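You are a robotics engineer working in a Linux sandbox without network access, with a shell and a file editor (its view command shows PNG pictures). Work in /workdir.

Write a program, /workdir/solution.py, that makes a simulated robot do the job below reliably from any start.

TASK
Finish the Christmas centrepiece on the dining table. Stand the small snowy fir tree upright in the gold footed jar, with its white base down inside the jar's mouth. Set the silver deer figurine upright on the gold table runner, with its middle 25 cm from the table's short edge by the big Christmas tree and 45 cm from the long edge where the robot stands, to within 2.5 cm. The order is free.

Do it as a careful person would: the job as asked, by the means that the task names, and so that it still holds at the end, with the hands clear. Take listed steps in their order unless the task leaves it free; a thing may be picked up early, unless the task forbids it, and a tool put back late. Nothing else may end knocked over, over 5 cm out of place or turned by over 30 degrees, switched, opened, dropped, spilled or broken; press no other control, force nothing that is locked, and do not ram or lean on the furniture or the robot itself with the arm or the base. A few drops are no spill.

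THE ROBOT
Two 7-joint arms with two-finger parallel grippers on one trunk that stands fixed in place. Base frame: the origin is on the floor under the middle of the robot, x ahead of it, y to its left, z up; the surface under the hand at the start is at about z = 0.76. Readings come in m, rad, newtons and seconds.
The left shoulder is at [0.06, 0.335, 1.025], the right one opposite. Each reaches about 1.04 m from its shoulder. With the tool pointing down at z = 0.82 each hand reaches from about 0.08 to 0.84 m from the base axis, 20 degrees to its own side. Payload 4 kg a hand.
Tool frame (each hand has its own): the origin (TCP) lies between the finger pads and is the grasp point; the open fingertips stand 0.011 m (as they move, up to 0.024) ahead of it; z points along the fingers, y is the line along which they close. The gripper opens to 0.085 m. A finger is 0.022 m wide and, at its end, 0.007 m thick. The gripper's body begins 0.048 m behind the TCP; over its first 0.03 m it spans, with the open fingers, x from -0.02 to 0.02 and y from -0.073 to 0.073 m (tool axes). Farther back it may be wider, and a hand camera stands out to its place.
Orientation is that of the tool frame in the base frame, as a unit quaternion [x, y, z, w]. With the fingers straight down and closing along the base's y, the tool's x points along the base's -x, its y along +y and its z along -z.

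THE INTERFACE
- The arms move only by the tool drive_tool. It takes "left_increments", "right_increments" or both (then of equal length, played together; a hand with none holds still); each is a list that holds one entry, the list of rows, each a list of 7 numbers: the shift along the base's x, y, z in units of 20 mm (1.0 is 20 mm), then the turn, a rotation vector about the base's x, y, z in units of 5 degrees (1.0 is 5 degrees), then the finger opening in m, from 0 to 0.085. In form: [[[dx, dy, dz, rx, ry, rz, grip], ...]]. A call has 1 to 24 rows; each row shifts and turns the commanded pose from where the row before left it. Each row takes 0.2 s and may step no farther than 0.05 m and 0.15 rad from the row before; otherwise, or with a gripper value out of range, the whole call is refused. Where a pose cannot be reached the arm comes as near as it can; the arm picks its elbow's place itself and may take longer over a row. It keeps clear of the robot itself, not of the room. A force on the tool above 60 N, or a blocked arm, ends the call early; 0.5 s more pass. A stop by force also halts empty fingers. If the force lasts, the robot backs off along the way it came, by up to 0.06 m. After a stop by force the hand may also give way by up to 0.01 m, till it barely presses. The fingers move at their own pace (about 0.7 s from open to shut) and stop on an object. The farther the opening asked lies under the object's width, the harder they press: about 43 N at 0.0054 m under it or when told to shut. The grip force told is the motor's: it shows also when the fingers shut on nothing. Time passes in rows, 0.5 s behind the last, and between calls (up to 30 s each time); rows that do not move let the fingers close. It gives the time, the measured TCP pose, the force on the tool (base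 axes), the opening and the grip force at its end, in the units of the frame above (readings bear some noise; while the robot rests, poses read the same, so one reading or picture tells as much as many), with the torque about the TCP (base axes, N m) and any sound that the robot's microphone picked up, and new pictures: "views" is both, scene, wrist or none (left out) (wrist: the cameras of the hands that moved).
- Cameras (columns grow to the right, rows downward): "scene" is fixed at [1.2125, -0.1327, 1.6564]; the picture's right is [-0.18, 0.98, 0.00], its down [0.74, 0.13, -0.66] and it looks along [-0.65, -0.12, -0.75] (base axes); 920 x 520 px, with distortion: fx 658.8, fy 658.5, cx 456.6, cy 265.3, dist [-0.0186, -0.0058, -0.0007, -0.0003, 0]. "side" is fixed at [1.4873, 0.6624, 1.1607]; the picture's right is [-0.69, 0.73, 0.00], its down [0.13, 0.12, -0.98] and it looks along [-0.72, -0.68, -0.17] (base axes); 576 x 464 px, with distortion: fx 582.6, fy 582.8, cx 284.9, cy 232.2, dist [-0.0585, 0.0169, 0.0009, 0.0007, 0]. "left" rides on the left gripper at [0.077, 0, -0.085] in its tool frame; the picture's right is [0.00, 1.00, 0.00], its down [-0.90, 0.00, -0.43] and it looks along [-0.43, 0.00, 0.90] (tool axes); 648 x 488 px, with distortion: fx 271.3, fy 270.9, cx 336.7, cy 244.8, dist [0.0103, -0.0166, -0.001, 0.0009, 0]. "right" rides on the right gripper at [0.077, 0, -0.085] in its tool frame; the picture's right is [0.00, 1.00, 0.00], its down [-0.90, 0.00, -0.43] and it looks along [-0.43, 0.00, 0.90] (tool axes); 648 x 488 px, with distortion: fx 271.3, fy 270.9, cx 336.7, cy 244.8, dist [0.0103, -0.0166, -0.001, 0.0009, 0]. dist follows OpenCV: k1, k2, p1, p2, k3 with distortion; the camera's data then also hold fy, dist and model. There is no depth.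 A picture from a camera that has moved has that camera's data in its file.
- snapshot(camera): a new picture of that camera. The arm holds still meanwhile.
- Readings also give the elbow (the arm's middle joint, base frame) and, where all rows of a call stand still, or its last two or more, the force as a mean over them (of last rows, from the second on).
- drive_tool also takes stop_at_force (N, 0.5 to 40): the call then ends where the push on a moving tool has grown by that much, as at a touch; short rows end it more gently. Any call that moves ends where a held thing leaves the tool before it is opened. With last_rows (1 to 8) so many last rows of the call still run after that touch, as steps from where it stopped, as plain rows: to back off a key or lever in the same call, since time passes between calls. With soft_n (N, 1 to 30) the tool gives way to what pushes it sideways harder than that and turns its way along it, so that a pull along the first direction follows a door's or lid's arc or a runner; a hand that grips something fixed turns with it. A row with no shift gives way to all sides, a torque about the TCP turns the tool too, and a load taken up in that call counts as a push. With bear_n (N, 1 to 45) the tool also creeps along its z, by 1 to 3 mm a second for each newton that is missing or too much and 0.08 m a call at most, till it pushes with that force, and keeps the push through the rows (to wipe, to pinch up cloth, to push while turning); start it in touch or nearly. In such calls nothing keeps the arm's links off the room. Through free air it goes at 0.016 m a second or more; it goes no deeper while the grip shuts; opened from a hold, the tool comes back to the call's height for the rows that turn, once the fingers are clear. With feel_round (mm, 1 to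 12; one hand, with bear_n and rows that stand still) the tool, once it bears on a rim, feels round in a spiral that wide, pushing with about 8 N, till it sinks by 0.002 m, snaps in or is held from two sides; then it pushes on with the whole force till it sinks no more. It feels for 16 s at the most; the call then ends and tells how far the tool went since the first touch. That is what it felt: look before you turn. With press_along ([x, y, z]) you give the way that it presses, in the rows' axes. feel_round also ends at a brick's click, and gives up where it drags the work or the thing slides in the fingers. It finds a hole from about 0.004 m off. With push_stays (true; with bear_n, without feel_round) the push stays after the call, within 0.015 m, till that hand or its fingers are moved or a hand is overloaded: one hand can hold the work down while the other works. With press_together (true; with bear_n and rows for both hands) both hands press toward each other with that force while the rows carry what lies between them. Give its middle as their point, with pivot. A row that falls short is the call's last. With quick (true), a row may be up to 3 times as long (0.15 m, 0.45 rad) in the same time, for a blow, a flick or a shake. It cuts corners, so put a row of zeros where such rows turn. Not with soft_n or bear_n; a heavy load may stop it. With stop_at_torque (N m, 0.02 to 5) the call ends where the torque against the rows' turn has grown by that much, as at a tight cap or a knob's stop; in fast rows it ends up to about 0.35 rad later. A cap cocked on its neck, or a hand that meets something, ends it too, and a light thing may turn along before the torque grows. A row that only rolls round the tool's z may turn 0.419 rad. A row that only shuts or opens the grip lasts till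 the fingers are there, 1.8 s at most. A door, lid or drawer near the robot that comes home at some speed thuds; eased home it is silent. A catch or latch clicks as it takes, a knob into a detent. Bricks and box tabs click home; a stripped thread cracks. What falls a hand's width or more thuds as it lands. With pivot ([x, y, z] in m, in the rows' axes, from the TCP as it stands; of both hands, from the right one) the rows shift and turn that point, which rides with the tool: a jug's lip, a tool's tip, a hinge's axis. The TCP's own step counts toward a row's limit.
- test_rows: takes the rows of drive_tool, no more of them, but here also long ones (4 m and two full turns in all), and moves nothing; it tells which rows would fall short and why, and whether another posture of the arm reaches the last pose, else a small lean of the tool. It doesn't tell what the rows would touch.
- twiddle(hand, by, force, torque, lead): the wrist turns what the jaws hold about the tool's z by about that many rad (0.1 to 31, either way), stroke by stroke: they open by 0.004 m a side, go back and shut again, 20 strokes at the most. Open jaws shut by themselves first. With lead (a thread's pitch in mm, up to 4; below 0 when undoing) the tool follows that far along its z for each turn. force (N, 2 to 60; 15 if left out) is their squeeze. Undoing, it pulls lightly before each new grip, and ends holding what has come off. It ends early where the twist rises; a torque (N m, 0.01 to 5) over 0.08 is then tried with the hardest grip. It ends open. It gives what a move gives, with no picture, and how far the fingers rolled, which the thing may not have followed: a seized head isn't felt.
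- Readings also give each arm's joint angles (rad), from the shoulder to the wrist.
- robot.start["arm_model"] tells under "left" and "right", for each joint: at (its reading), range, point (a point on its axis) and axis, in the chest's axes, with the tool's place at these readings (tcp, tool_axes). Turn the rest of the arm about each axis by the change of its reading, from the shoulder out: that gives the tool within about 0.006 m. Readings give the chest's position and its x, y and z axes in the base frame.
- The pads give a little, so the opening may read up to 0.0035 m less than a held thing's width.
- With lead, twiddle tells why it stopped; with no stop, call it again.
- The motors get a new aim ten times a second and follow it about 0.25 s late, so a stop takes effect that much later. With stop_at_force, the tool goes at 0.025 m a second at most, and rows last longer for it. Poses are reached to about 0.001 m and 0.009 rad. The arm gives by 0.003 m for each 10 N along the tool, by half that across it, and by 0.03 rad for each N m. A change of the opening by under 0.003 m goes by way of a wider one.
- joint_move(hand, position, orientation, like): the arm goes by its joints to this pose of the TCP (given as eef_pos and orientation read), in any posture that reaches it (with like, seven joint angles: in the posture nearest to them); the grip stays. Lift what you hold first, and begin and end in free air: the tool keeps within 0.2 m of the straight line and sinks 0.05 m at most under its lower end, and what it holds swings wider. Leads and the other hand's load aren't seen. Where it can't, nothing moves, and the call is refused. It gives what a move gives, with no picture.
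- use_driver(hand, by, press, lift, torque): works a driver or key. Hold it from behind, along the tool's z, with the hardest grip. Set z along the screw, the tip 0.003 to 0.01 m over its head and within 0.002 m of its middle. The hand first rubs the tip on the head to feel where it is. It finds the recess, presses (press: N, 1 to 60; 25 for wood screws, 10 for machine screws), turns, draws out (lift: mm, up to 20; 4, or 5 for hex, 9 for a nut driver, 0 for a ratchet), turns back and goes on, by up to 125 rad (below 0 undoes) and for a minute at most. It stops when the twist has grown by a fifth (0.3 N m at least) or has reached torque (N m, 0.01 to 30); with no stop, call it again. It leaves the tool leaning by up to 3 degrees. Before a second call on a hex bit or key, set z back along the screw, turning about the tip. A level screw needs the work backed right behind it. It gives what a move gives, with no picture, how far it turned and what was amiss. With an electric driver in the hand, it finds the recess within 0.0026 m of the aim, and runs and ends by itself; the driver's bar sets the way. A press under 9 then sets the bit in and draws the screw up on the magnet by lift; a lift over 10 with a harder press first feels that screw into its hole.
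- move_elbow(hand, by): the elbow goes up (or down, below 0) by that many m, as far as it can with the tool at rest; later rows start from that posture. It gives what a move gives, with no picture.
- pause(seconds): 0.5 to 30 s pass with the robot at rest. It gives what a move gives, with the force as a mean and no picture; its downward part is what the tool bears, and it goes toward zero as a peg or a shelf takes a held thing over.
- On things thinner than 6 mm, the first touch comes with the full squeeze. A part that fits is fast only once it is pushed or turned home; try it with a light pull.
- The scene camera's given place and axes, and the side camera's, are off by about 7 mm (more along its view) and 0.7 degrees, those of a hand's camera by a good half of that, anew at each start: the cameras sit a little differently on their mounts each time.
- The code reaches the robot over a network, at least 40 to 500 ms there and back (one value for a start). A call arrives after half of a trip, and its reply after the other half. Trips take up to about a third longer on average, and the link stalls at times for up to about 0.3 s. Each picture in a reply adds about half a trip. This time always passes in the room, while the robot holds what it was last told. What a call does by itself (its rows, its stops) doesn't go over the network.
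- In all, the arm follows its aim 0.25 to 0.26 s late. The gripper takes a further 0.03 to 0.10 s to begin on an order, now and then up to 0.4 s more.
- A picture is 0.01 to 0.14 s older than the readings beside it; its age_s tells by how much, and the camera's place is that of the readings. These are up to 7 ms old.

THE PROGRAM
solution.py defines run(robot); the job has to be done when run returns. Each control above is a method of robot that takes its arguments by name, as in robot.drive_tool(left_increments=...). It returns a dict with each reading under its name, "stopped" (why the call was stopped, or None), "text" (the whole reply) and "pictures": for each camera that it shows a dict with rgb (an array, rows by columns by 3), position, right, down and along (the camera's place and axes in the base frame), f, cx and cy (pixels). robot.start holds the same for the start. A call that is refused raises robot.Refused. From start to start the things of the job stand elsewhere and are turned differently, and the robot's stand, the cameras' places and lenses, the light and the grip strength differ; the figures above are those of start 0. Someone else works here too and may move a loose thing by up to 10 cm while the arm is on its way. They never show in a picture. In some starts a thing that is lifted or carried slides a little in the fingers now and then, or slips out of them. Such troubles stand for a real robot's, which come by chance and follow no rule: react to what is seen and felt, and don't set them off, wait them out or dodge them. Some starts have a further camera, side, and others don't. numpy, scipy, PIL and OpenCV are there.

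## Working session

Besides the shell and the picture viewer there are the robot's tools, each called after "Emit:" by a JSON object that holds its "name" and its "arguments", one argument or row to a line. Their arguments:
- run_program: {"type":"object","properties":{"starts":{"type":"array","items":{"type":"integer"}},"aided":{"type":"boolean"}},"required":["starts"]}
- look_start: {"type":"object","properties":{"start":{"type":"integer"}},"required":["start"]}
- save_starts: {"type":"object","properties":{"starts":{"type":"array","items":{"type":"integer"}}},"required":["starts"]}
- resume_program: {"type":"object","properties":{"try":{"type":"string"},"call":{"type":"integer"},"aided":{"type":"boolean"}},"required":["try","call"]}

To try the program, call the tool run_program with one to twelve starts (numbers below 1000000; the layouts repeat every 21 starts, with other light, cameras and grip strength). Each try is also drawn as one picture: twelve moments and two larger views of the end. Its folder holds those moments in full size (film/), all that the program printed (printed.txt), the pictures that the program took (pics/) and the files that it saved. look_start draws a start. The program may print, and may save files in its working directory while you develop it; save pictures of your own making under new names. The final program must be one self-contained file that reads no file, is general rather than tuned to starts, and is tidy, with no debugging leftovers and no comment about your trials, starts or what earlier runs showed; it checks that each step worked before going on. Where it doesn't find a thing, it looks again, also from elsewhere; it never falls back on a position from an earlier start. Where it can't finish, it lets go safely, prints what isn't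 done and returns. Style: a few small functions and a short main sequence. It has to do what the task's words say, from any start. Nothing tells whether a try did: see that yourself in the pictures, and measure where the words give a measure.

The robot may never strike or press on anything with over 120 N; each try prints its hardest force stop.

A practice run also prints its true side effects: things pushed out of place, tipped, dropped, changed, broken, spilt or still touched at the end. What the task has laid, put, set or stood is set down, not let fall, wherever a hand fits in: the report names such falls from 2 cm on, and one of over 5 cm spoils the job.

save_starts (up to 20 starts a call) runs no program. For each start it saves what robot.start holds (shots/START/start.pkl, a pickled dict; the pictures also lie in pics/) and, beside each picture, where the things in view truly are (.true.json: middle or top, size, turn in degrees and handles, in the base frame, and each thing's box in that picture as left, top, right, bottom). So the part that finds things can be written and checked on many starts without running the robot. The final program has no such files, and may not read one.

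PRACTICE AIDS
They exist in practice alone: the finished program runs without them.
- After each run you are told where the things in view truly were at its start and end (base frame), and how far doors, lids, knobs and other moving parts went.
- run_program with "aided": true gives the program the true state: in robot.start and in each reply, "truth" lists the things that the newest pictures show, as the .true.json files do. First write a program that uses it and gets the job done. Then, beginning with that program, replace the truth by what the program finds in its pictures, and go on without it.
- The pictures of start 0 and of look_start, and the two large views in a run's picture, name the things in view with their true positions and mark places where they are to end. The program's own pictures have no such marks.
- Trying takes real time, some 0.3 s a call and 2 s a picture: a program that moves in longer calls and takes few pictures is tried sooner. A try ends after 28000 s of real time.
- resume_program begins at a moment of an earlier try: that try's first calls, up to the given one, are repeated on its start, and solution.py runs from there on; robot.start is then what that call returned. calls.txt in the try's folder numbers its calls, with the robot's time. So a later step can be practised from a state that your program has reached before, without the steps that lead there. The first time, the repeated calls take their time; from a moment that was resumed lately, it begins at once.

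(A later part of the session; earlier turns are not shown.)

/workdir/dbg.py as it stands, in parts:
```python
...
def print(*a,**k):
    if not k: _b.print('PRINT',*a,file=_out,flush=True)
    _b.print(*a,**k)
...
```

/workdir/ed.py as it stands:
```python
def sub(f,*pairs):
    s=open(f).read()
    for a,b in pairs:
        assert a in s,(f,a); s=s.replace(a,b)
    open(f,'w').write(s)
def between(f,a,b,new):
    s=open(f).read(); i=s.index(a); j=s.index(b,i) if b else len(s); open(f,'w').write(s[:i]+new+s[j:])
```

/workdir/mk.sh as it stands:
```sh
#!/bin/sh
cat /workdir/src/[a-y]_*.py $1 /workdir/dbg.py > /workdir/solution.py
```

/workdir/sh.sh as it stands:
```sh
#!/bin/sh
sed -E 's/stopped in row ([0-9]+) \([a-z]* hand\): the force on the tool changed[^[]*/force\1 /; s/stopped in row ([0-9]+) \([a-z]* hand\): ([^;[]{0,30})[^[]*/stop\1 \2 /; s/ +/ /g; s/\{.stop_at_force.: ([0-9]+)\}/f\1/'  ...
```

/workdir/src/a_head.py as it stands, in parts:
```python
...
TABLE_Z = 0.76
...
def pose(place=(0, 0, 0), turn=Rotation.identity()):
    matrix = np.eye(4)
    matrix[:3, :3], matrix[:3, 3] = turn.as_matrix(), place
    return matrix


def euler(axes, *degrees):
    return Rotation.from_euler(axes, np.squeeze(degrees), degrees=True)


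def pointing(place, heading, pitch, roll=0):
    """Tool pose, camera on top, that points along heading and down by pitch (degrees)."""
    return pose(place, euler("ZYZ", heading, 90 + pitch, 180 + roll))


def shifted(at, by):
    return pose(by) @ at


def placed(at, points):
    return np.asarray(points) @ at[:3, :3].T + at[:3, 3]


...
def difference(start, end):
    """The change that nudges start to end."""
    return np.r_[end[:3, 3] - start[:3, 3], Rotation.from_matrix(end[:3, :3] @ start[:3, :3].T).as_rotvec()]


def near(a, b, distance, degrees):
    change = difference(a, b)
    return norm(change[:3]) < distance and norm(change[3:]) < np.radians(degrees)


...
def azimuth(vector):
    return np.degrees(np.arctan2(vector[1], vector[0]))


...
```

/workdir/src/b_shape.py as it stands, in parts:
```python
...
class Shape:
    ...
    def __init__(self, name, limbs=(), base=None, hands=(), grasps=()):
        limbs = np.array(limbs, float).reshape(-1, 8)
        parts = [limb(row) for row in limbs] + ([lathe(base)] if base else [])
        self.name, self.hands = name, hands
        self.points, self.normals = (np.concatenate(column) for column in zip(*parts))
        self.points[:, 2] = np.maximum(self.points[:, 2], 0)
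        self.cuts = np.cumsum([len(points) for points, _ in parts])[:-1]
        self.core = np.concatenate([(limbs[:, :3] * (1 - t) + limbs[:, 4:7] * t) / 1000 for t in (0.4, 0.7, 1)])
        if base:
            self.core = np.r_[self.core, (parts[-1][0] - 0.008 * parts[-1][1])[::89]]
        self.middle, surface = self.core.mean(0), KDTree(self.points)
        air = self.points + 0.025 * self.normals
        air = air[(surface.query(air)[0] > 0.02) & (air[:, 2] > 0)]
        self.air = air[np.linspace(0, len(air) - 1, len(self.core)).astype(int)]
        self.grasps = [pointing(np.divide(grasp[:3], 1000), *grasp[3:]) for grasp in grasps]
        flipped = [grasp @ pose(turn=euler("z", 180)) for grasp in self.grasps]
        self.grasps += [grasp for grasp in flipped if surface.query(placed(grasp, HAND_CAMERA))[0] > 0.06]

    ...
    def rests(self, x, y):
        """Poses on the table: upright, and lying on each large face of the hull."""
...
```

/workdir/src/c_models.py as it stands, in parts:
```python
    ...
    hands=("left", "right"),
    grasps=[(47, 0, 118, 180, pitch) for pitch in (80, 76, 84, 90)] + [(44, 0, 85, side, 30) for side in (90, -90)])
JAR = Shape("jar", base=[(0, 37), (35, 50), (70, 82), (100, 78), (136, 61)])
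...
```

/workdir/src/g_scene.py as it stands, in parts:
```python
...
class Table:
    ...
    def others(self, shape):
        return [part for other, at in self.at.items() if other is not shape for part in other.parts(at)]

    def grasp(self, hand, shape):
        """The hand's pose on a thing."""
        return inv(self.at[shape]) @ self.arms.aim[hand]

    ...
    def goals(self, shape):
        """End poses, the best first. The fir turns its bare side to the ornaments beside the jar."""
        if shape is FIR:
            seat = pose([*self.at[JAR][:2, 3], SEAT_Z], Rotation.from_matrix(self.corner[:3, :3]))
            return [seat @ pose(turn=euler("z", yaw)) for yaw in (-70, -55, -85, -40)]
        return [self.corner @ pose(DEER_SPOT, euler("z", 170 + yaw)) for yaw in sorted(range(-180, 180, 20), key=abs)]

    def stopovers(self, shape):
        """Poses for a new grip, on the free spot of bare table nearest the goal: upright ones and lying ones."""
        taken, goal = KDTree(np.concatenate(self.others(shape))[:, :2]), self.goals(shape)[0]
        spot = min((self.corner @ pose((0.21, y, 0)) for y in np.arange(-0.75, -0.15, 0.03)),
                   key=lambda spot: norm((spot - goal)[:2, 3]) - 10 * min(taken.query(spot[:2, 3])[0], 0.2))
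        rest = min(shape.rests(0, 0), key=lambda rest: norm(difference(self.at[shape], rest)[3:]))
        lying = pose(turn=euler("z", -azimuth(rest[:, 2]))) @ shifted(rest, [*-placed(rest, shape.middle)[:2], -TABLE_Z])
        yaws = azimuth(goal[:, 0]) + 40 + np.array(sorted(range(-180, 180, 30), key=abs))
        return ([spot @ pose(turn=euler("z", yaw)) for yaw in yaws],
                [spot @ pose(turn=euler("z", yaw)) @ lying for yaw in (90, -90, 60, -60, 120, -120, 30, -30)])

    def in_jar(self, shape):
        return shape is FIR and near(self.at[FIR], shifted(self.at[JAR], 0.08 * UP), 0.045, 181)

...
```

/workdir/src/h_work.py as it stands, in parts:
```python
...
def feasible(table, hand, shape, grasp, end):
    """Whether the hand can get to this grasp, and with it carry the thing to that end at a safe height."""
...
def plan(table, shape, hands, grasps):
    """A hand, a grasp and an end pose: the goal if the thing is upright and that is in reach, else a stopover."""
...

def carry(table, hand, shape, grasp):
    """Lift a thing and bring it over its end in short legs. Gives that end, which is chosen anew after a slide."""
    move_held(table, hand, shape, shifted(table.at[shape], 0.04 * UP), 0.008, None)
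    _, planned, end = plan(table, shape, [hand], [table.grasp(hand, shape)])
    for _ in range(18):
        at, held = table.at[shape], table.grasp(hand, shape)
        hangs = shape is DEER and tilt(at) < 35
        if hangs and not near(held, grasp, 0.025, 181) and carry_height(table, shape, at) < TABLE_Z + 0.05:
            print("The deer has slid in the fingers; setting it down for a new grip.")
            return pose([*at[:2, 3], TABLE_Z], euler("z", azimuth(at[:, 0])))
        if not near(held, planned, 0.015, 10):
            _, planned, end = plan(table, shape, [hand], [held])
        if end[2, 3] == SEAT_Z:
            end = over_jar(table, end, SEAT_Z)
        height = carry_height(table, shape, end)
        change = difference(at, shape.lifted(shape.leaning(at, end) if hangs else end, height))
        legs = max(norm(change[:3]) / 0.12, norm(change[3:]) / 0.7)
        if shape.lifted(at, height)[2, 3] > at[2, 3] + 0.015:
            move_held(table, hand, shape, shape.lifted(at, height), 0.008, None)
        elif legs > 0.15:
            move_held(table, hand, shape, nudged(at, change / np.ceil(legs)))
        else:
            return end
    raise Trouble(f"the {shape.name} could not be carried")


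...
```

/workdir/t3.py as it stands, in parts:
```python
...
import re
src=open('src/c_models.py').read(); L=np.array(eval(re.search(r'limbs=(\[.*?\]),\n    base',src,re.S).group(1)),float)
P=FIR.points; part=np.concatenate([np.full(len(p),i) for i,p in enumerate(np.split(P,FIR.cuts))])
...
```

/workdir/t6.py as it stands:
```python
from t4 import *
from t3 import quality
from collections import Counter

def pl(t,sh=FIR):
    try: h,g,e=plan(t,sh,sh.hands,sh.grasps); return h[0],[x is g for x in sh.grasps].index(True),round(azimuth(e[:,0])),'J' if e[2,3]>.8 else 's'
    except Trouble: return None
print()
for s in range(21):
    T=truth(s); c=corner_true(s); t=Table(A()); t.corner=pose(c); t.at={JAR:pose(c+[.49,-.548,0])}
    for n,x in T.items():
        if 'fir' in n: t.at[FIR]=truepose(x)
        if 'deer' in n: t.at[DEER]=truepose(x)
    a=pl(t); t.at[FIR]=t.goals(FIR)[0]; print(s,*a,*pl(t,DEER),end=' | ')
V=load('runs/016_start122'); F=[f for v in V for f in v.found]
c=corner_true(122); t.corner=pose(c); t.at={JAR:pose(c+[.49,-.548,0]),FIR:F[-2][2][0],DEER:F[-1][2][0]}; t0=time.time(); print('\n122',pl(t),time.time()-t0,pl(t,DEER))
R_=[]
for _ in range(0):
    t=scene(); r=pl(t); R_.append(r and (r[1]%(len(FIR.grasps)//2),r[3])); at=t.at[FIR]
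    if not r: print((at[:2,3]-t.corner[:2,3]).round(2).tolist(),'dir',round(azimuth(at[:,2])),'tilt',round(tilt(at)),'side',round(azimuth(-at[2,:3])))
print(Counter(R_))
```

```bash
cd /workdir && python - <<'EOF'
from ed import *
between('src/g_scene.py','    def stopovers','    def in_jar','''    def stopovers(self, shape):
        """New poses for a new grip, on the free spot of bare table nearest the goal: upright ones, lying ones."""
        at, goal = self.at[shape], self.goals(shape)[0]
        taken = KDTree(np.concatenate(self.others(shape))[:, :2])
        spot = min((self.corner @ pose((0.21, y, 0)) for y in np.arange(-0.75, -0.15, 0.03)),
                   key=lambda spot: norm((spot - goal)[:2, 3]) - 10 * min(taken.query(spot[:2, 3])[0], 0.2))
        rest = min(shape.rests(0, 0), key=lambda rest: norm(difference(at, rest)[3:]))
        rest = shifted(rest, [*-placed(rest, shape.middle)[:2], -TABLE_Z])
        upright = [yawed(azimuth(goal[:, 0]) + 40 + yaw) for yaw in sorted(range(-180, 180, 30), key=abs)]
        lying = [yawed(yaw - azimuth(rest[:, 2])) @ rest for yaw in (-90, 90, -60, 60, -120, 120, -30, 30)]
        return [[spot @ end for end in ends if not near(spot @ end, at, 0.05, 25)] for ends in (upright, lying)]

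''')
sub('src/a_head.py',('def pointing(','''def yawed(degrees):
    return pose(turn=euler("z", degrees))


def pointing('''))
sub('src/b_shape.py',('pose(turn=euler("z", 180))','yawed(180)'))
sub('src/e_table.py',('pose(turn=euler("z", yaw)) @','yawed(yaw) @'))
sub('src/g_scene.py',('seat @ pose(turn=euler("z", yaw))','seat @ yawed(yaw)'))
sub('src/c_models.py',('''    grasps=[(47, 0, 118, 180, pitch) for pitch in (80, 76, 84, 90)] + [(44, 0, 85, side, 30) for side in (90, -90)])''',
'''    grasps=[(47, 0, 118, 180, pitch) for pitch in (80, 76, 84, 90)]  # the neck: from above, then from its sides
    + [(44, 0, 90, side, pitch) for pitch in (30, 0) for side in (90, -90)])'''))
sub('src/h_work.py',('''def carry(table, hand, shape, grasp):
    """Lift a thing and bring it over its end in short legs. Gives that end, which is chosen anew after a slide."""''',
'''def carry(table, hand, shape, grasp, end):
    """Lift a thing and bring it over its end in short legs. Gives that end, which a slide may have changed."""'''),
('''    _, planned, end = plan(table, shape, [hand], [table.grasp(hand, shape)])
''','''    checked = grasp
'''),
('''        if not near(held, planned, 0.015, 10):
            _, planned, end = plan(table, shape, [hand], [held])
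''','''        if not near(held, checked, 0.008, 4):
            checked = held
            if not feasible(table, hand, shape, held, end):
                _, _, end = plan(table, shape, [hand], [held])
'''),
('carry(table, hand, shape, grasp)\n','carry(table, hand, shape, grasp, end)\n'))
EOF
(python t14.py deer deerside > o1.txt 2>&1 &) ; python t14.py fir firfar lying > o2.txt 2>&1; sleep 20; tail -22 o1.txt; cat o2.txt
```

```text
   15 [0.3, 0.45] [0.4, 0.24] yaw 98 dir 4 tilt 115 X [0.4, 0.24] 98
   7 [0.3, 0.45] [0.44, 0.13] yaw -118 dir 148 tilt 115 X [0.44, 0.13] -118
   19 [0.3, 0.35] [0.46, -0.01] yaw 62 dir -32 tilt 115 X [0.46, -0.01] 62
   1 [0.25, 0.35] [0.3, 0.24] yaw -45 dir -138 tilt 100 X [0.3, 0.24] -45
   2 [0.35, 0.4] [0.52, 0.16] yaw 50 dir -44 tilt 115 X [0.52, 0.16] 50
   7 [0.3, 0.45] [0.4, 0.18] yaw 55 dir 148 tilt 102 X [0.4, 0.18] 55
   10 [0.3, 0.4] [0.39, 0.1] yaw -118 dir 148 tilt 115 X [0.39, 0.1] -118
   9 [0.3, 0.35] [0.37, 0.06] yaw -89 dir 4 tilt 102 X [0.37, 0.06] -89
   12 [0.25, 0.35] [0.34, 0.21] yaw 74 dir -20 tilt 115 X [0.34, 0.21] 74
   15 [0.3, 0.45] [0.37, 0.37] yaw -66 dir 23 tilt 94 X [0.37, 0.37] -66
   6 [0.25, 0.4] [0.3, 0.18] yaw 98 dir 4 tilt 115 X [0.3, 0.18] 98
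   17 [0.35, 0.35] [0.49, -0.02] yaw 75 dir -18 tilt 100 X [0.49, -0.02] 75
   7 [0.3, 0.45] [0.34, 0.08] yaw 86 dir -8 tilt 115 l_l_X [0.48, 0.26] 34
   2 [0.35, 0.4] [0.39, 0.1] yaw 87 dir -6 tilt 100 X [0.39, 0.1] 87
   16 [0.3, 0.4] [0.39, 0.07] yaw 67 dir 160 tilt 102 X [0.39, 0.07] 67
   14 [0.25, 0.35] [0.42, 0.04] yaw 175 dir -92 tilt 102 X [0.42, 0.04] 175
   9 [0.3, 0.35] [0.36, 0.23] yaw -18 dir 71 tilt 94 X [0.36, 0.23] -18
   11 [0.3, 0.35] [0.46, 0.09] yaw 127 dir -140 tilt 102 X [0.46, 0.09] 127
   7 [0.3, 0.45] [0.37, 0.22] yaw -101 dir -8 tilt 102 X [0.37, 0.22] -101
   20 [0.35, 0.4] [0.46, 0.12] yaw 15 dir -78 tilt 100 X [0.46, 0.12] 15
   11 [0.3, 0.35] [0.44, -0.06] yaw 86 dir -8 tilt 115 X [0.44, -0.06] 86
deerside {'l_rl': 10, 'rl': 5, 'X': 33, 'l_r_rl': 1, 'll': 6, 'r_rl': 3, 'l_l_X': 1, 'r_r_rl': 1}
fir {'rr': 5, 'r': 45, 'lr': 8, 'llr': 1, 'l': 1}
firfar {'r': 41, 'lr': 11, 'rr': 4, 'llr': 1, 'l': 3}
   -1 [0.35, 0.4] [0.64, 0.04] yaw -86 dir 137 tilt 62 X [0.64, 0.04] -86
   -1 [0.3, 0.35] [0.55, 0.03] yaw -100 dir -13 tilt 68 X [0.55, 0.03] -100
lying {'rr': 25, 'lrr': 2, 'r': 2, 'lr': 24, 'X': 2, 'rlr': 2, 'rl': 3}
```

```bash
cd /workdir && python t6.py && ./mk.sh && cat > res.py <<'EOF'
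import sys,glob,re,os
for r in sorted(glob.glob('/workdir/runs/%s_*'%sys.argv[1]),key=lambda s:int(s.split('start')[1])):
    L=open(r+'/out.txt').read().split('\n')
    q=sorted((float(l.split(' q ')[1].split()[0]),l.split()[1][0]+l.split()[2]) for l in L if l.startswith('LOCATE'))
    print(r.split('/')[-1],' '.join('%.2f%s'%x for x in q[:5]),'| fails',sum('FAIL None' in l for l in L),'| Traceback' if any('Traceback' in l for l in L) else '',[l for l in L if 'FAIL' in l and 'FAIL None' not in l and 'force on the tool changed' not in l and 'left the tool' not in l][:2] or '')
EOF
python res.py 019
```

```text
0 r 0 -70 J l 0 170 s | 1 r 0 -70 J l 0 170 s | 2 r 0 -70 J l 0 170 s | 3 r 0 -70 J l 0 170 s | 4 r 0 -70 J l 0 170 s | 5 r 0 -70 J l 0 170 s | 6 r 1 -70 J l 0 170 s | 7 r 0 -70 J l 0 170 s | 8 r 3 -55 J l 0 170 s | 9 r 0 -70 J l 0 170 s | 10 r 0 -70 J l 0 170 s | 11 r 0 -70 J l 0 170 s | 12 r 0 -70 J l 0 170 s | 13 r 0 -70 J l 0 170 s | 14 r 0 -70 J l 0 170 s | 15 r 1 -70 J l 0 170 s | 16 r 0 -70 J l 0 170 s | 17 r 0 -70 J l 0 170 s | 18 r 0 -70 J l 0 170 s | 19 r 0 -70 J l 0 170 s | 20 r 0 -70 J l 0 170 s | 
122 ('r', 24, -30, 's') 0.18886041641235352 None
Counter()
019_start122 0.63d2 0.68d3 0.69d2 0.69f3 0.72f2 | fails 2  
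019_start126 0.79d2 0.81d2 0.83d2 0.83f2 0.84d2 | fails 0  
019_start127 0.77f3 0.80d2 0.80f2 0.82d4 0.83d2 | fails 1  
019_start128 0.82d2 0.82f3 0.84f3 0.85f3 0.86d2 | fails 1  
019_start129 0.37f3 0.40f2 0.54f3 0.59f2 0.60f3 | fails 2  
019_start130 0.22d3 0.50d2 0.79f3 0.81d2 0.84d2 | fails 3  
019_start131 0.79f2 0.80d2 0.80f2 0.80f3 0.82d2 | fails 4  
019_start132 0.77f2 0.82f2 0.84f2 0.84f3 0.85d2 | fails 1  
019_start133 0.84d2 0.84d2 0.84f2 0.84f2 0.85d2 | fails 1  
019_start134 0.79d2 0.83f3 0.84d2 0.84d2 0.84d2 | fails 1  
019_start135 0.82f2 0.83d2 0.83f3 0.84d2 0.84f2 | fails 1  
019_start136 0.13f2 0.14f3 0.76f3 0.80d2 0.80d2 | fails 2  
```

Emit:
{"name": "run_program", "arguments": {
  "starts": [122,129,137,138,139,140,141,142,143,144,145,146]
}}

```text
start 122: the program ran to its end; ended at 436 s after 284 calls; force stops 0; side effects: none; picture: runs/020_start122/film.png
truly, at the start (base frame, m): small snowy fir tree middle [0.469, -0.217, 0.905], turned -84.0 degrees; jar top [0.84, -0.198, 0.803], turned -90.0 degrees; deer figurine middle [0.451, 0.02, 0.844], turned -90.0 degrees; table runner middle [0.846, -0.663, 0.761], its own corners [[0.672, 0.255, 0.761], [0.672, -1.576, 0.761], [1.017, -1.579, 0.761], [1.017, 0.252, 0.761]], 100% lying open; glitter bauble middle [0.496, 0.463, 1.035], turned -11.0 degrees; bauble middle [0.394, 0.561, 0.912], turned -28.0 degrees
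truly, at the end (base frame, m): small snowy fir tree middle [0.835, -0.171, 0.964], turned -70.0 degrees; deer figurine middle [0.8, 0.099, 0.846], turned 169.0 degrees; table runner middle [0.846, -0.663, 0.761], its own corners [[0.672, 0.255, 0.761], [0.672, -1.576, 0.761], [1.017, -1.579, 0.761], [1.017, 0.252, 0.761]], 100% lying open; glitter bauble middle [0.496, 0.463, 1.035], turned -11.0 degrees

start 129: the program ran to its end; ended at 479 s after 292 calls; force stops 0; side effects: none; picture: runs/020_start129/film.png
truly, at the start (base frame, m): small snowy fir tree middle [0.503, -0.172, 0.905], turned -90.0 degrees; deer figurine middle [0.355, 0.128, 0.844], turned -90.0 degrees; table runner middle [0.796, -0.663, 0.761], its own corners [[0.623, 0.255, 0.761], [0.622, -1.577, 0.761], [0.967, -1.579, 0.761], [0.967, 0.252, 0.761]], 100% lying open; glitter bauble middle [0.446, 0.463, 1.035], turned -11.0 degrees; jar lid middle [0.72, -0.307, 0.816], turned -50.0 degrees; hammered ball ornament middle [0.666, -0.447, 0.798], turned -120.0 degrees; pine sprig middle [0.831, -0.353, 0.913], turned -115.0 degrees; footed jar middle [0.79, -0.198, 0.829], turned -90.0 degrees; tuft of snow batting middle [0.816, -0.382, 0.823]; toy sleigh middle [0.807, -0.399, 0.831], turned -115.0 degrees
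truly, at the end (base frame, m): small snowy fir tree middle [0.784, -0.172, 0.968], turned -70.0 degrees; deer figurine middle [0.753, 0.098, 0.845], turned 169.0 degrees; table runner middle [0.796, -0.663, 0.761], its own corners [[0.623, 0.255, 0.761], [0.622, -1.577, 0.761], [0.967, -1.579, 0.761], [0.967, 0.252, 0.761]], 100% lying open; glitter bauble middle [0.446, 0.463, 1.035], turned -11.0 degrees; bauble middle [0.352, 0.613, 1.229], turned -31.0 degrees; bauble middle [0.582, 0.601, 1.322], turned 10.0 degrees

start 137: the program ran to its end; ended at 620 s after 347 calls; force stops 0; side effects: none; picture: runs/020_start137/film.png
truly, at the start (base frame, m): small snowy fir tree middle [0.503, -0.172, 0.905], turned -90.0 degrees; jar top [0.79, -0.198, 0.803], turned -90.0 degrees; deer figurine middle [0.367, 0.028, 0.844], turned -90.0 degrees; table runner middle [0.796, -0.663, 0.761], its own corners [[0.623, 0.255, 0.761], [0.622, -1.577, 0.761], [0.967, -1.579, 0.761], [0.967, 0.252, 0.761]], 100% lying open; glitter bauble middle [0.446, 0.463, 1.035], turned -11.0 degrees
truly, at the end (base frame, m): small snowy fir tree middle [0.785, -0.171, 0.968], turned -70.0 degrees; deer figurine middle [0.749, 0.098, 0.846], turned -150.0 degrees; table runner middle [0.796, -0.663, 0.761], its own corners [[0.623, 0.255, 0.761], [0.622, -1.577, 0.761], [0.967, -1.579, 0.761], [0.967, 0.252, 0.761]], 100% lying open; glitter bauble middle [0.446, 0.463, 1.035], turned -11.0 degrees; bauble middle [0.352, 0.613, 1.229], turned -31.0 degrees
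Trying again: the deer is not where it was expected

start 138: the program ran to its end; ended at 742 s after 351 calls; force stops 0; side effects: none; picture: runs/020_start138/film.png
truly, at the start (base frame, m): small snowy fir tree middle [0.453, -0.172, 0.905], turned -90.0 degrees; jar top [0.74, -0.198, 0.803], turned -90.0 degrees; deer figurine middle [0.289, 0.131, 0.844], turned -90.0 degrees; table runner middle [0.746, -0.663, 0.761], its own corners [[0.573, 0.255, 0.761], [0.572, -1.577, 0.761], [0.917, -1.579, 0.761], [0.917, 0.252, 0.761]], 100% lying open; jar lid middle [0.67, -0.307, 0.816], turned -50.0 degrees; hammered ball ornament middle [0.616, -0.447, 0.798], turned -120.0 degrees; pine sprig middle [0.781, -0.353, 0.913], turned -115.0 degrees; footed jar middle [0.74, -0.198, 0.829], turned -90.0 degrees; tuft of snow batting middle [0.766, -0.382, 0.823]; toy sleigh middle [0.757, -0.399, 0.831], turned -115.0 degrees; marbled platter middle [0.704, -0.609, 0.986], turned -87.0 degrees; plate easel middle [0.677, -0.61, 0.925], turned -87.0 degrees
truly, at the end (base frame, m): small snowy fir tree middle [0.735, -0.17, 0.968], turned -70.0 degrees; deer figurine middle [0.7, 0.097, 0.846], turned 169.0 degrees; table runner middle [0.746, -0.663, 0.761], its own corners [[0.573, 0.255, 0.761], [0.572, -1.577, 0.761], [0.917, -1.579, 0.761], [0.917, 0.252, 0.761]], 100% lying open
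Trying again: the deer is not where it was expected

start 139: the program ran to its end; ended at 741 s after 509 calls; force stops 0; side effects: none; picture: runs/020_start139/film.png
truly, at the start (base frame, m): small snowy fir tree middle [0.402, -0.206, 0.905], turned 87.0 degrees; deer figurine middle [0.402, 0.197, 0.844], turned -90.0 degrees; table runner middle [0.796, -0.613, 0.761], its own corners [[0.622, 0.305, 0.761], [0.622, -1.526, 0.761], [0.967, -1.529, 0.761], [0.967, 0.302, 0.761]], 100% lying open; glitter bauble middle [0.446, 0.513, 1.035], turned -11.0 degrees; bauble middle [0.344, 0.611, 0.912], turned -28.0 degrees; hammered ball ornament middle [0.666, -0.397, 0.798], turned -120.0 degrees; jar lid middle [0.72, -0.257, 0.816], turned -50.0 degrees
truly, at the end (base frame, m): small snowy fir tree middle [0.785, -0.119, 0.968], turned -70.0 degrees; deer figurine middle [0.75, 0.15, 0.845], turned 169.0 degrees; table runner middle [0.796, -0.613, 0.761], its own corners [[0.622, 0.305, 0.761], [0.622, -1.526, 0.761], [0.967, -1.529, 0.761], [0.967, 0.302, 0.761]], 100% lying open; glitter bauble middle [0.446, 0.513, 1.035], turned -11.0 degrees
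Trying again: the fir is not where it was expected
The deer has slid in the fingers; setting it down for a new grip.

start 140: the program ran to its end; ended at 598 s after 383 calls; force stops 0; side effects: none; picture: runs/020_start140/film.png
truly, at the start (base frame, m): small snowy fir tree middle [0.453, -0.172, 0.905], turned -90.0 degrees; deer figurine middle [0.339, 0.091, 0.844], turned -90.0 degrees; table runner middle [0.746, -0.663, 0.761], its own corners [[0.573, 0.255, 0.761], [0.572, -1.577, 0.761], [0.917, -1.579, 0.761], [0.917, 0.252, 0.761]], 100% lying open; jar lid middle [0.67, -0.307, 0.816], turned -50.0 degrees; pine sprig middle [0.781, -0.353, 0.913], turned -115.0 degrees; footed jar middle [0.74, -0.198, 0.829], turned -90.0 degrees; hammered ball ornament middle [0.616, -0.447, 0.798], turned -120.0 degrees; glitter bauble middle [0.396, 0.463, 1.035], turned -11.0 degrees; tuft of snow batting middle [0.766, -0.382, 0.823]; toy sleigh middle [0.757, -0.399, 0.831], turned -115.0 degrees; marbled platter middle [0.704, -0.609, 0.986], turned -87.0 degrees
truly, at the end (base frame, m): small snowy fir tree middle [0.733, -0.171, 0.968], turned -70.0 degrees; deer figurine middle [0.702, 0.098, 0.846], turned 169.0 degrees; table runner middle [0.746, -0.663, 0.761], its own corners [[0.573, 0.255, 0.761], [0.572, -1.577, 0.761], [0.917, -1.579, 0.761], [0.917, 0.252, 0.761]], 100% lying open; glitter bauble middle [0.396, 0.463, 1.035], turned -11.0 degrees
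Trying again: the deer is not where it was expected
Trying again: the hand was stopped on its way to the deer

start 141: the program ran to its end; ended at 1086 s after 537 calls; force stops 0; side effects: fir is still touched; picture: runs/020_start141/film.png
truly, at the start (base frame, m): small snowy fir tree middle [0.47, -0.127, 0.905], turned 77.0 degrees; jar top [0.79, -0.098, 0.803], turned -90.0 degrees; deer figurine middle [0.377, 0.283, 0.844], turned -90.0 degrees; table runner middle [0.796, -0.563, 0.761], its own corners [[0.623, 0.355, 0.761], [0.622, -1.477, 0.761], [0.967, -1.479, 0.761], [0.967, 0.352, 0.761]], 100% lying open; glitter bauble middle [0.446, 0.563, 1.035], turned -11.0 degrees; hammered ball ornament middle [0.666, -0.347, 0.798], turned -120.0 degrees; jar lid middle [0.72, -0.207, 0.816], turned -50.0 degrees; pine sprig middle [0.831, -0.253, 0.913], turned -115.0 degrees; footed jar middle [0.79, -0.098, 0.829], turned -90.0 degrees
truly, at the end (base frame, m): small snowy fir tree middle [0.241, -0.14, 0.78], turned -126.0 degrees; jar top [0.79, -0.098, 0.803], turned -90.0 degrees; deer figurine middle [0.753, 0.198, 0.845], turned 170.0 degrees; table runner middle [0.796, -0.563, 0.761], its own corners [[0.623, 0.355, 0.761], [0.622, -1.477, 0.761], [0.967, -1.479, 0.761], [0.967, 0.352, 0.761]], 100% lying open; glitter bauble middle [0.446, 0.563, 1.035], turned -11.0 degrees
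Trying again: the fir is not where it was expected
The deer has slid in the fingers; setting it down for a new grip.
Not done: the fir is not in its place (there is no way to move the fir).

start 142: the program ran to its end; ended at 462 s after 302 calls; force stops 0; side effects: none; picture: runs/020_start142/film.png
truly, at the start (base frame, m): small snowy fir tree middle [0.43, -0.18, 0.905], turned 71.0 degrees; jar top [0.79, -0.148, 0.803], turned -90.0 degrees; deer figurine middle [0.342, 0.17, 0.844], turned -90.0 degrees; table runner middle [0.796, -0.613, 0.761], its own corners [[0.623, 0.305, 0.761], [0.622, -1.527, 0.761], [0.967, -1.529, 0.761], [0.967, 0.302, 0.761]], 100% lying open; glitter bauble middle [0.446, 0.513, 1.035], turned -11.0 degrees; jar lid middle [0.72, -0.257, 0.816], turned -50.0 degrees; hammered ball ornament middle [0.666, -0.397, 0.798], turned -120.0 degrees; footed jar middle [0.79, -0.148, 0.829], turned -90.0 degrees
truly, at the end (base frame, m): small snowy fir tree middle [0.783, -0.121, 0.967], turned -70.0 degrees; deer figurine middle [0.75, 0.15, 0.845], turned 169.0 degrees; table runner middle [0.796, -0.613, 0.761], its own corners [[0.623, 0.305, 0.761], [0.622, -1.527, 0.761], [0.967, -1.529, 0.761], [0.967, 0.302, 0.761]], 100% lying open; glitter bauble middle [0.446, 0.513, 1.035], turned -11.0 degrees; bauble middle [0.352, 0.663, 1.229], turned -31.0 degrees

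start 143: the program ran to its end; ended at 1056 s after 561 calls; force stops 0; side effects: none; picture: runs/020_start143/film.png
truly, at the start (base frame, m): small snowy fir tree middle [0.469, -0.217, 0.905], turned -84.0 degrees; jar top [0.84, -0.198, 0.803], turned -90.0 degrees; deer figurine middle [0.451, 0.02, 0.844], turned -90.0 degrees; table runner middle [0.846, -0.663, 0.761], its own corners [[0.673, 0.255, 0.761], [0.672, -1.577, 0.761], [1.017, -1.579, 0.761], [1.017, 0.252, 0.761]], 100% lying open; glitter bauble middle [0.496, 0.463, 1.035], turned -11.0 degrees
truly, at the end (base frame, m): small snowy fir tree middle [0.834, -0.171, 0.968], turned -70.0 degrees; deer figurine middle [0.801, 0.099, 0.845], turned 169.0 degrees; table runner middle [0.846, -0.663, 0.761], its own corners [[0.673, 0.254, 0.761], [0.672, -1.577, 0.761], [1.017, -1.579, 0.761], [1.017, 0.252, 0.761]], 100% lying open; glitter bauble middle [0.496, 0.463, 1.035], turned -11.0 degrees
Trying again: the fir is not in the fingers
Trying again: the fir is not where it was expected
Trying again: the fir has moved

start 144: the program ran to its end; ended at 496 s after 310 calls; force stops 0; side effects: none; picture: runs/020_start144/film.png
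truly, at the start (base frame, m): small snowy fir tree middle [0.553, -0.122, 0.905], turned -90.0 degrees; jar top [0.84, -0.148, 0.803], turned -90.0 degrees; deer figurine middle [0.432, 0.222, 0.844], turned -90.0 degrees; table runner middle [0.846, -0.613, 0.761], its own corners [[0.673, 0.305, 0.761], [0.672, -1.527, 0.761], [1.017, -1.529, 0.761], [1.017, 0.302, 0.761]], 100% lying open; glitter bauble middle [0.496, 0.513, 1.035], turned -11.0 degrees; bauble middle [0.394, 0.611, 0.912], turned -28.0 degrees
truly, at the end (base frame, m): small snowy fir tree middle [0.827, -0.122, 0.967], turned -55.0 degrees; deer figurine middle [0.802, 0.149, 0.845], turned 169.0 degrees; table runner middle [0.846, -0.613, 0.761], its own corners [[0.673, 0.305, 0.761], [0.672, -1.527, 0.761], [1.017, -1.529, 0.761], [1.017, 0.302, 0.761]], 100% lying open; glitter bauble middle [0.496, 0.513, 1.035], turned -11.0 degrees; bauble middle [0.402, 0.663, 1.229], turned -31.0 degrees

start 145: the program ran to its end; ended at 617 s after 303 calls; force stops 0; side effects: none; picture: runs/020_start145/film.png
truly, at the start (base frame, m): small snowy fir tree middle [0.421, -0.25, 0.905], turned 89.0 degrees; jar top [0.79, -0.198, 0.803], turned -90.0 degrees; deer figurine middle [0.358, 0.027, 0.844], turned -90.0 degrees; table runner middle [0.796, -0.663, 0.761], its own corners [[0.622, 0.255, 0.761], [0.622, -1.576, 0.761], [0.967, -1.579, 0.761], [0.967, 0.252, 0.761]], 100% lying open; glitter bauble middle [0.446, 0.463, 1.035], turned -11.0 degrees
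truly, at the end (base frame, m): small snowy fir tree middle [0.776, -0.174, 0.966], turned -55.0 degrees; deer figurine middle [0.751, 0.098, 0.846], turned 169.0 degrees; table runner middle [0.796, -0.663, 0.761], its own corners [[0.622, 0.255, 0.761], [0.622, -1.576, 0.761], [0.967, -1.579, 0.761], [0.967, 0.252, 0.761]], 100% lying open; glitter bauble middle [0.446, 0.463, 1.035], turned -11.0 degrees

start 146: the program ran to its end; ended at 483 s after 303 calls; force stops 0; side effects: none; picture: runs/020_start146/film.png
truly, at the start (base frame, m): small snowy fir tree middle [0.466, -0.181, 0.905], turned 74.0 degrees; deer figurine middle [0.402, 0.142, 0.844], turned -90.0 degrees; table runner middle [0.846, -0.613, 0.761], its own corners [[0.673, 0.305, 0.761], [0.672, -1.527, 0.761], [1.017, -1.529, 0.761], [1.017, 0.302, 0.761]], 100% lying open; glitter bauble middle [0.496, 0.513, 1.035], turned -11.0 degrees; jar lid middle [0.77, -0.257, 0.816], turned -50.0 degrees; hammered ball ornament middle [0.716, -0.397, 0.798], turned -120.0 degrees; footed jar middle [0.84, -0.148, 0.829], turned -90.0 degrees; pine sprig middle [0.881, -0.303, 0.913], turned -115.0 degrees; tuft of snow batting middle [0.866, -0.332, 0.823]; toy sleigh middle [0.857, -0.349, 0.831], turned -115.0 degrees
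truly, at the end (base frame, m): small snowy fir tree middle [0.827, -0.123, 0.967], turned -55.0 degrees; deer figurine middle [0.801, 0.149, 0.845], turned 169.0 degrees; table runner middle [0.846, -0.613, 0.761], its own corners [[0.673, 0.305, 0.761], [0.672, -1.527, 0.761], [1.017, -1.529, 0.761], [1.017, 0.302, 0.761]], 100% lying open; glitter bauble middle [0.496, 0.513, 1.035], turned -11.0 degrees
```

```bash
cd /workdir && python res.py 020; grep -vE "SWING" runs/020_start141/out.txt | awk '/shot/{s=$2;next}{print s,$0}' | sed -n '18,48p' | ./sh.sh 140;  grep -E "LOCATE fir (4|10)" runs/020_start141/out.txt
```

```text
020_start122 0.74d2 0.80d2 0.80d2 0.81d4 0.82d2 | fails 0  
020_start129 0.70d2 0.73d2 0.76d2 0.79f2 0.80d2 | fails 1  
020_start137 0.23d2 0.23d3 0.76d2 0.79d2 0.79d2 | fails 0  
020_start138 0.27d2 0.27d3 0.59f2 0.59f3 0.66f3 | fails 2  
020_start139 0.33f3 0.56f2 0.80f3 0.81d2 0.81d2 | fails 4  
020_start140 0.29d3 0.39d2 0.82d2 0.82f2 0.82f3 | fails 0  
020_start141 0.07f3 0.08f2 0.32f4 0.37f4 0.49f10 | fails 8  
020_start142 0.74f2 0.75d2 0.80d2 0.82d2 0.82f3 | fails 1  
020_start143 0.46f2 0.52f3 0.58f4 0.64f4 0.70f2 | fails 0  
020_start144 0.73f3 0.84d2 0.84f3 0.84f3 0.84f3 | fails 2  
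020_start145 0.77d2 0.78f3 0.78f3 0.79d2 0.81d2 | fails 0  
020_start146 0.75f2 0.82d2 0.83d2 0.83f3 0.83f3 | fails 1  
9 JAR 10 [0.79, -0.0966] [ 0.79 -0.097] 0.50 0.18
9 LOCATE fir 10 [ 0.482 -0.101 0.757] yaw 78 tilt 0.1 q 0.92 10.8s
9 LOCATE deer 10 [0.378 0.283 0.76 ] yaw -90 tilt 0.6 q 0.96 5.5s
9 113 left [0.42 0.22 1.2 ] hd 0 p 70 OK [-0.5 0.1 -0.4 0. 0. 0. ] F [0.5, -0.3, -0.2] gap 0.0851 q [ 0.1 -0.1 -0.3 1.5 0.1 1.4 -0.4] () 
9 114 right [ 0.42 -0.22 1.2 ] hd 0 p 70 OK [ 1.2 0. -0.4 0. 0. 0. ] F [-0.1, -0.1, 0.3] gap 0.0851 q [ 0.1 -0.1 -0.2 1.5 0.1 1.4 -0.4] () 
9 PLAN fir right grasp [-0.027 0.01 0.232] hd 55 p 45 end [ 0.79 -0.097 0.822] yaw -70 tilt 0.0
9 119 left [0.422 0.094 1.112] hd -73 p 37 OK [-0.6 0.1 0.8 -0. 0.1 0.2] F [-0.2, 0.8, 0.9] gap 0.0851 q [ 0.3 0. 0.3 2. -1.1 1.1 1.8] () 
10 125 right [ 0.495 -0.156 1.169] hd 133 p 45 OK [ 1.5 -0.5 0.1 0.2 0. -0.5] F [-0.6, 1.4, -1.0] gap 0.0851 q [-0.2 0.8 -0.7 0.7 -0.3 2. 1.
10 126 left [0.422 0.094 1.112] hd -73 p 37 OK [-0.2 0.8 0.9 -0.1 0.2 0.2] F [-0.1, -0.4, -0.2] gap 0.0851 q [ 0.3 0. 0.3 2. -1.1 1.1 1.8] (
12 LOCATE fir 2 [ 0.482 -0.102 0.758] yaw 78 tilt 0.2 q 0.94 0.3s
12 134 right [ 0.523 -0.188 1.075] hd 133 p 45 OK [ 0.5 -0.9 -0.7 0.3 0.3 -0.4] F [-0.1, 0.2, -0.2] gap 0.0851 q [-0.3 0.9 -0.7 0.9 -0.2 1.9
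12 135 left [0.422 0.094 1.113] hd -73 p 37 OK [-0.3 1.2 0.6 0. 0.2 0.2] F [-0.7, -0.7, -0.2] gap 0.0851 q [ 0.3 0. 0.3 2. -1.1 1.1 1.8] () 
14 LOCATE fir 2 [ 0.498 -0.096 0.752] yaw 87 tilt 7.6 q 0.08 0.5s
14 141 left [0.545 0.094 1.113] hd -108 p 37 OK [0.7 1.2 0.1 0.3 0.4 0.1] F [1.0, -0.7, -0.1] gap 0.0851 q [ 0.1 0.6 0.2 1.1 -1. 1.8 2. ] ()
15 144 left [0.422 0.094 1.113] hd -73 p 37 OK [-2.5 1.2 -0.5 -0.3 0.1 0.3] F [0.0, 0.3, -0.5] gap 0.0851 q [ 0.3 0. 0.3 2. -1.1 1.1 1.8] ()
17 LOCATE fir 3 [ 0.442 -0.106 0.776] yaw 74 tilt 8.0 q 0.07 0.7s
17 PRINT Trying again: the fir is not where it was expected
17 149 right [ 0.523 -0.188 1.075] hd 133 p 45 OK [ 0.4 -1. -1. 0.3 0.1 -0.3] F [-0.4, -0.1, -0.4] gap 0.0851 q [-0.3 0.9 -0.7 0.9 -0.2 1.9 
17 151 right [ 0.58 -0.25 1.16] hd 133 p 45 FAIL None [-39.3 41.1 -57.3 0.2 -0.2 -0.1] F [0.8, 1.1, 0.0] gap 0.0851 q [-0.3 1. -1. 0.6 0. 2.
17 152 right [ 0.5 -0.213 1.2 ] hd 132 p 45 FAIL None [ 37.2 2.2 -88.3 0. -0. -0.8] F [0.0, -0.8, 0.4] gap 0.0851 q [-0.3 1. -1. 0.6 -0. 2.1
17 161 left [0.545 0.094 1.113] hd -108 p 37 OK [-1. -0.6 0.5 0.4 0.3 0. ] F [0.4, -0.3, -0.6] gap 0.0851 q [ 0.1 0.6 0.3 1.1 -1. 1.8 2. ] (
18 164 left [0.422 0.094 1.113] hd -73 p 37 OK [-0.2 -0.2 1.2 0. 0.1 0.4] F [0.4, 0.2, 0.7] gap 0.0851 q [ 0.3 0. 0.3 2. -1.1 1.1 1.8] () 
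19 169 right [ 0.49 -0.28 1.133] hd 93 p 44 OK [-1. -1.4 -0.6 0. -0.3 -0.1] F [0.8, 0.8, 0.8] gap 0.0851 q [-0.3 0.4 0.2 1.4 -0.8 1.7 2.1] (
20 172 right [ 0.396 -0.29 1.143] hd 65 p 42 OK [-0.9 0.5 -0.2 -0.1 -0.2 -0. ] F [-0.1, -0.3, 0.3] gap 0.0851 q [-0.4 -0. 0.2 1.9 -0.8 1.5 1
21 LOCATE fir 4 [ 0.635 -0.301 0.954] yaw -39 tilt 124.4 q 0.37 20.3s
21 195 left [0.422 0.094 1.17 ] hd -73 p 37 OK [-0.1 -1.1 -0.4 0.3 0.1 0.2] F [-0.8, 0.1, 0.8] gap 0.0851 q [ 0.3 -0. 0.3 1.9 -1. 1.2 1.6] (
21 196 right [ 0.396 -0.29 1.17 ] hd 65 p 42 OK [-0.5 0.1 1.6 -0.2 -0.1 -0. ] F [-0.7, -0.1, -0.7] gap 0.0851 q [-0.4 -0. 0.2 1.8 -0.8 1.6 1
21 198 left [0.422 0.136 1.2 ] hd -73 p 37 OK [-0.8 -0.6 -0.3 0.3 0.1 0.2] F [0.2, 0.7, 0.7] gap 0.0851 q [ 0.2 -0.1 0.4 1.8 -0.9 1.3 1.6] (
21 206 right [ 0.404 -0.267 1.2 ] hd 65 p 42 OK [ 0.2 0.2 1.2 -0.1 -0.2 -0. ] F [-0.8, -0.1, 0.0] gap 0.0851 q [-0.3 -0.1 0.2 1.8 -0.8 1.6 1
21 215 left [0.39 0.26 1.26] hd 0 p 70 OK [ 1.4 1.1 0.2 0.2 -0.3 -0.1] F [0.1, 0.5, -0.9] gap 0.0851 q [ 0. -0.1 -0.2 1.4 0.1 1.6 -0.2] () 
22 218 left [0.55 0.2 1.23] hd -5 p 45 OK [ 0.5 0.7 -0.4 0.3 0.2 0. ] F [0.2, 0.6, 0.2] gap 0.0851 q [ 0.1 -0. -0.3 1.6 0.3 0.8 -0.4] () 
LOCATE fir 10 [ 0.482 -0.101  0.757] yaw 78 tilt 0.1 q 0.92 10.8s
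LOCATE fir 4 [ 0.635 -0.301  0.954] yaw -39 tilt 124.4 q 0.37 20.3s
LOCATE fir 10 [ 0.721 -0.348  0.949] yaw 176 tilt 127.7 q 0.54 21.8s
LOCATE fir 10 [ 0.743 -0.483  0.856] yaw -173 tilt 98.3 q 0.53 20.1s
LOCATE fir 10 [ 0.733 -0.458  0.877] yaw 31 tilt 111.1 q 0.49 17.2s
LOCATE fir 4 [ 0.34  -0.143  0.771] yaw -27 tilt 9.4 q 0.32 21.1s
LOCATE fir 10 [ 0.724 -0.472  0.901] yaw -168 tilt 111.4 q 0.57 19.9s
LOCATE fir 10 [ 0.743 -0.485  0.855] yaw -172 tilt 98.7 q 0.54 20.3s
LOCATE fir 10 [ 0.732 -0.482  0.875] yaw -169 tilt 104.5 q 0.60 18.8s
```

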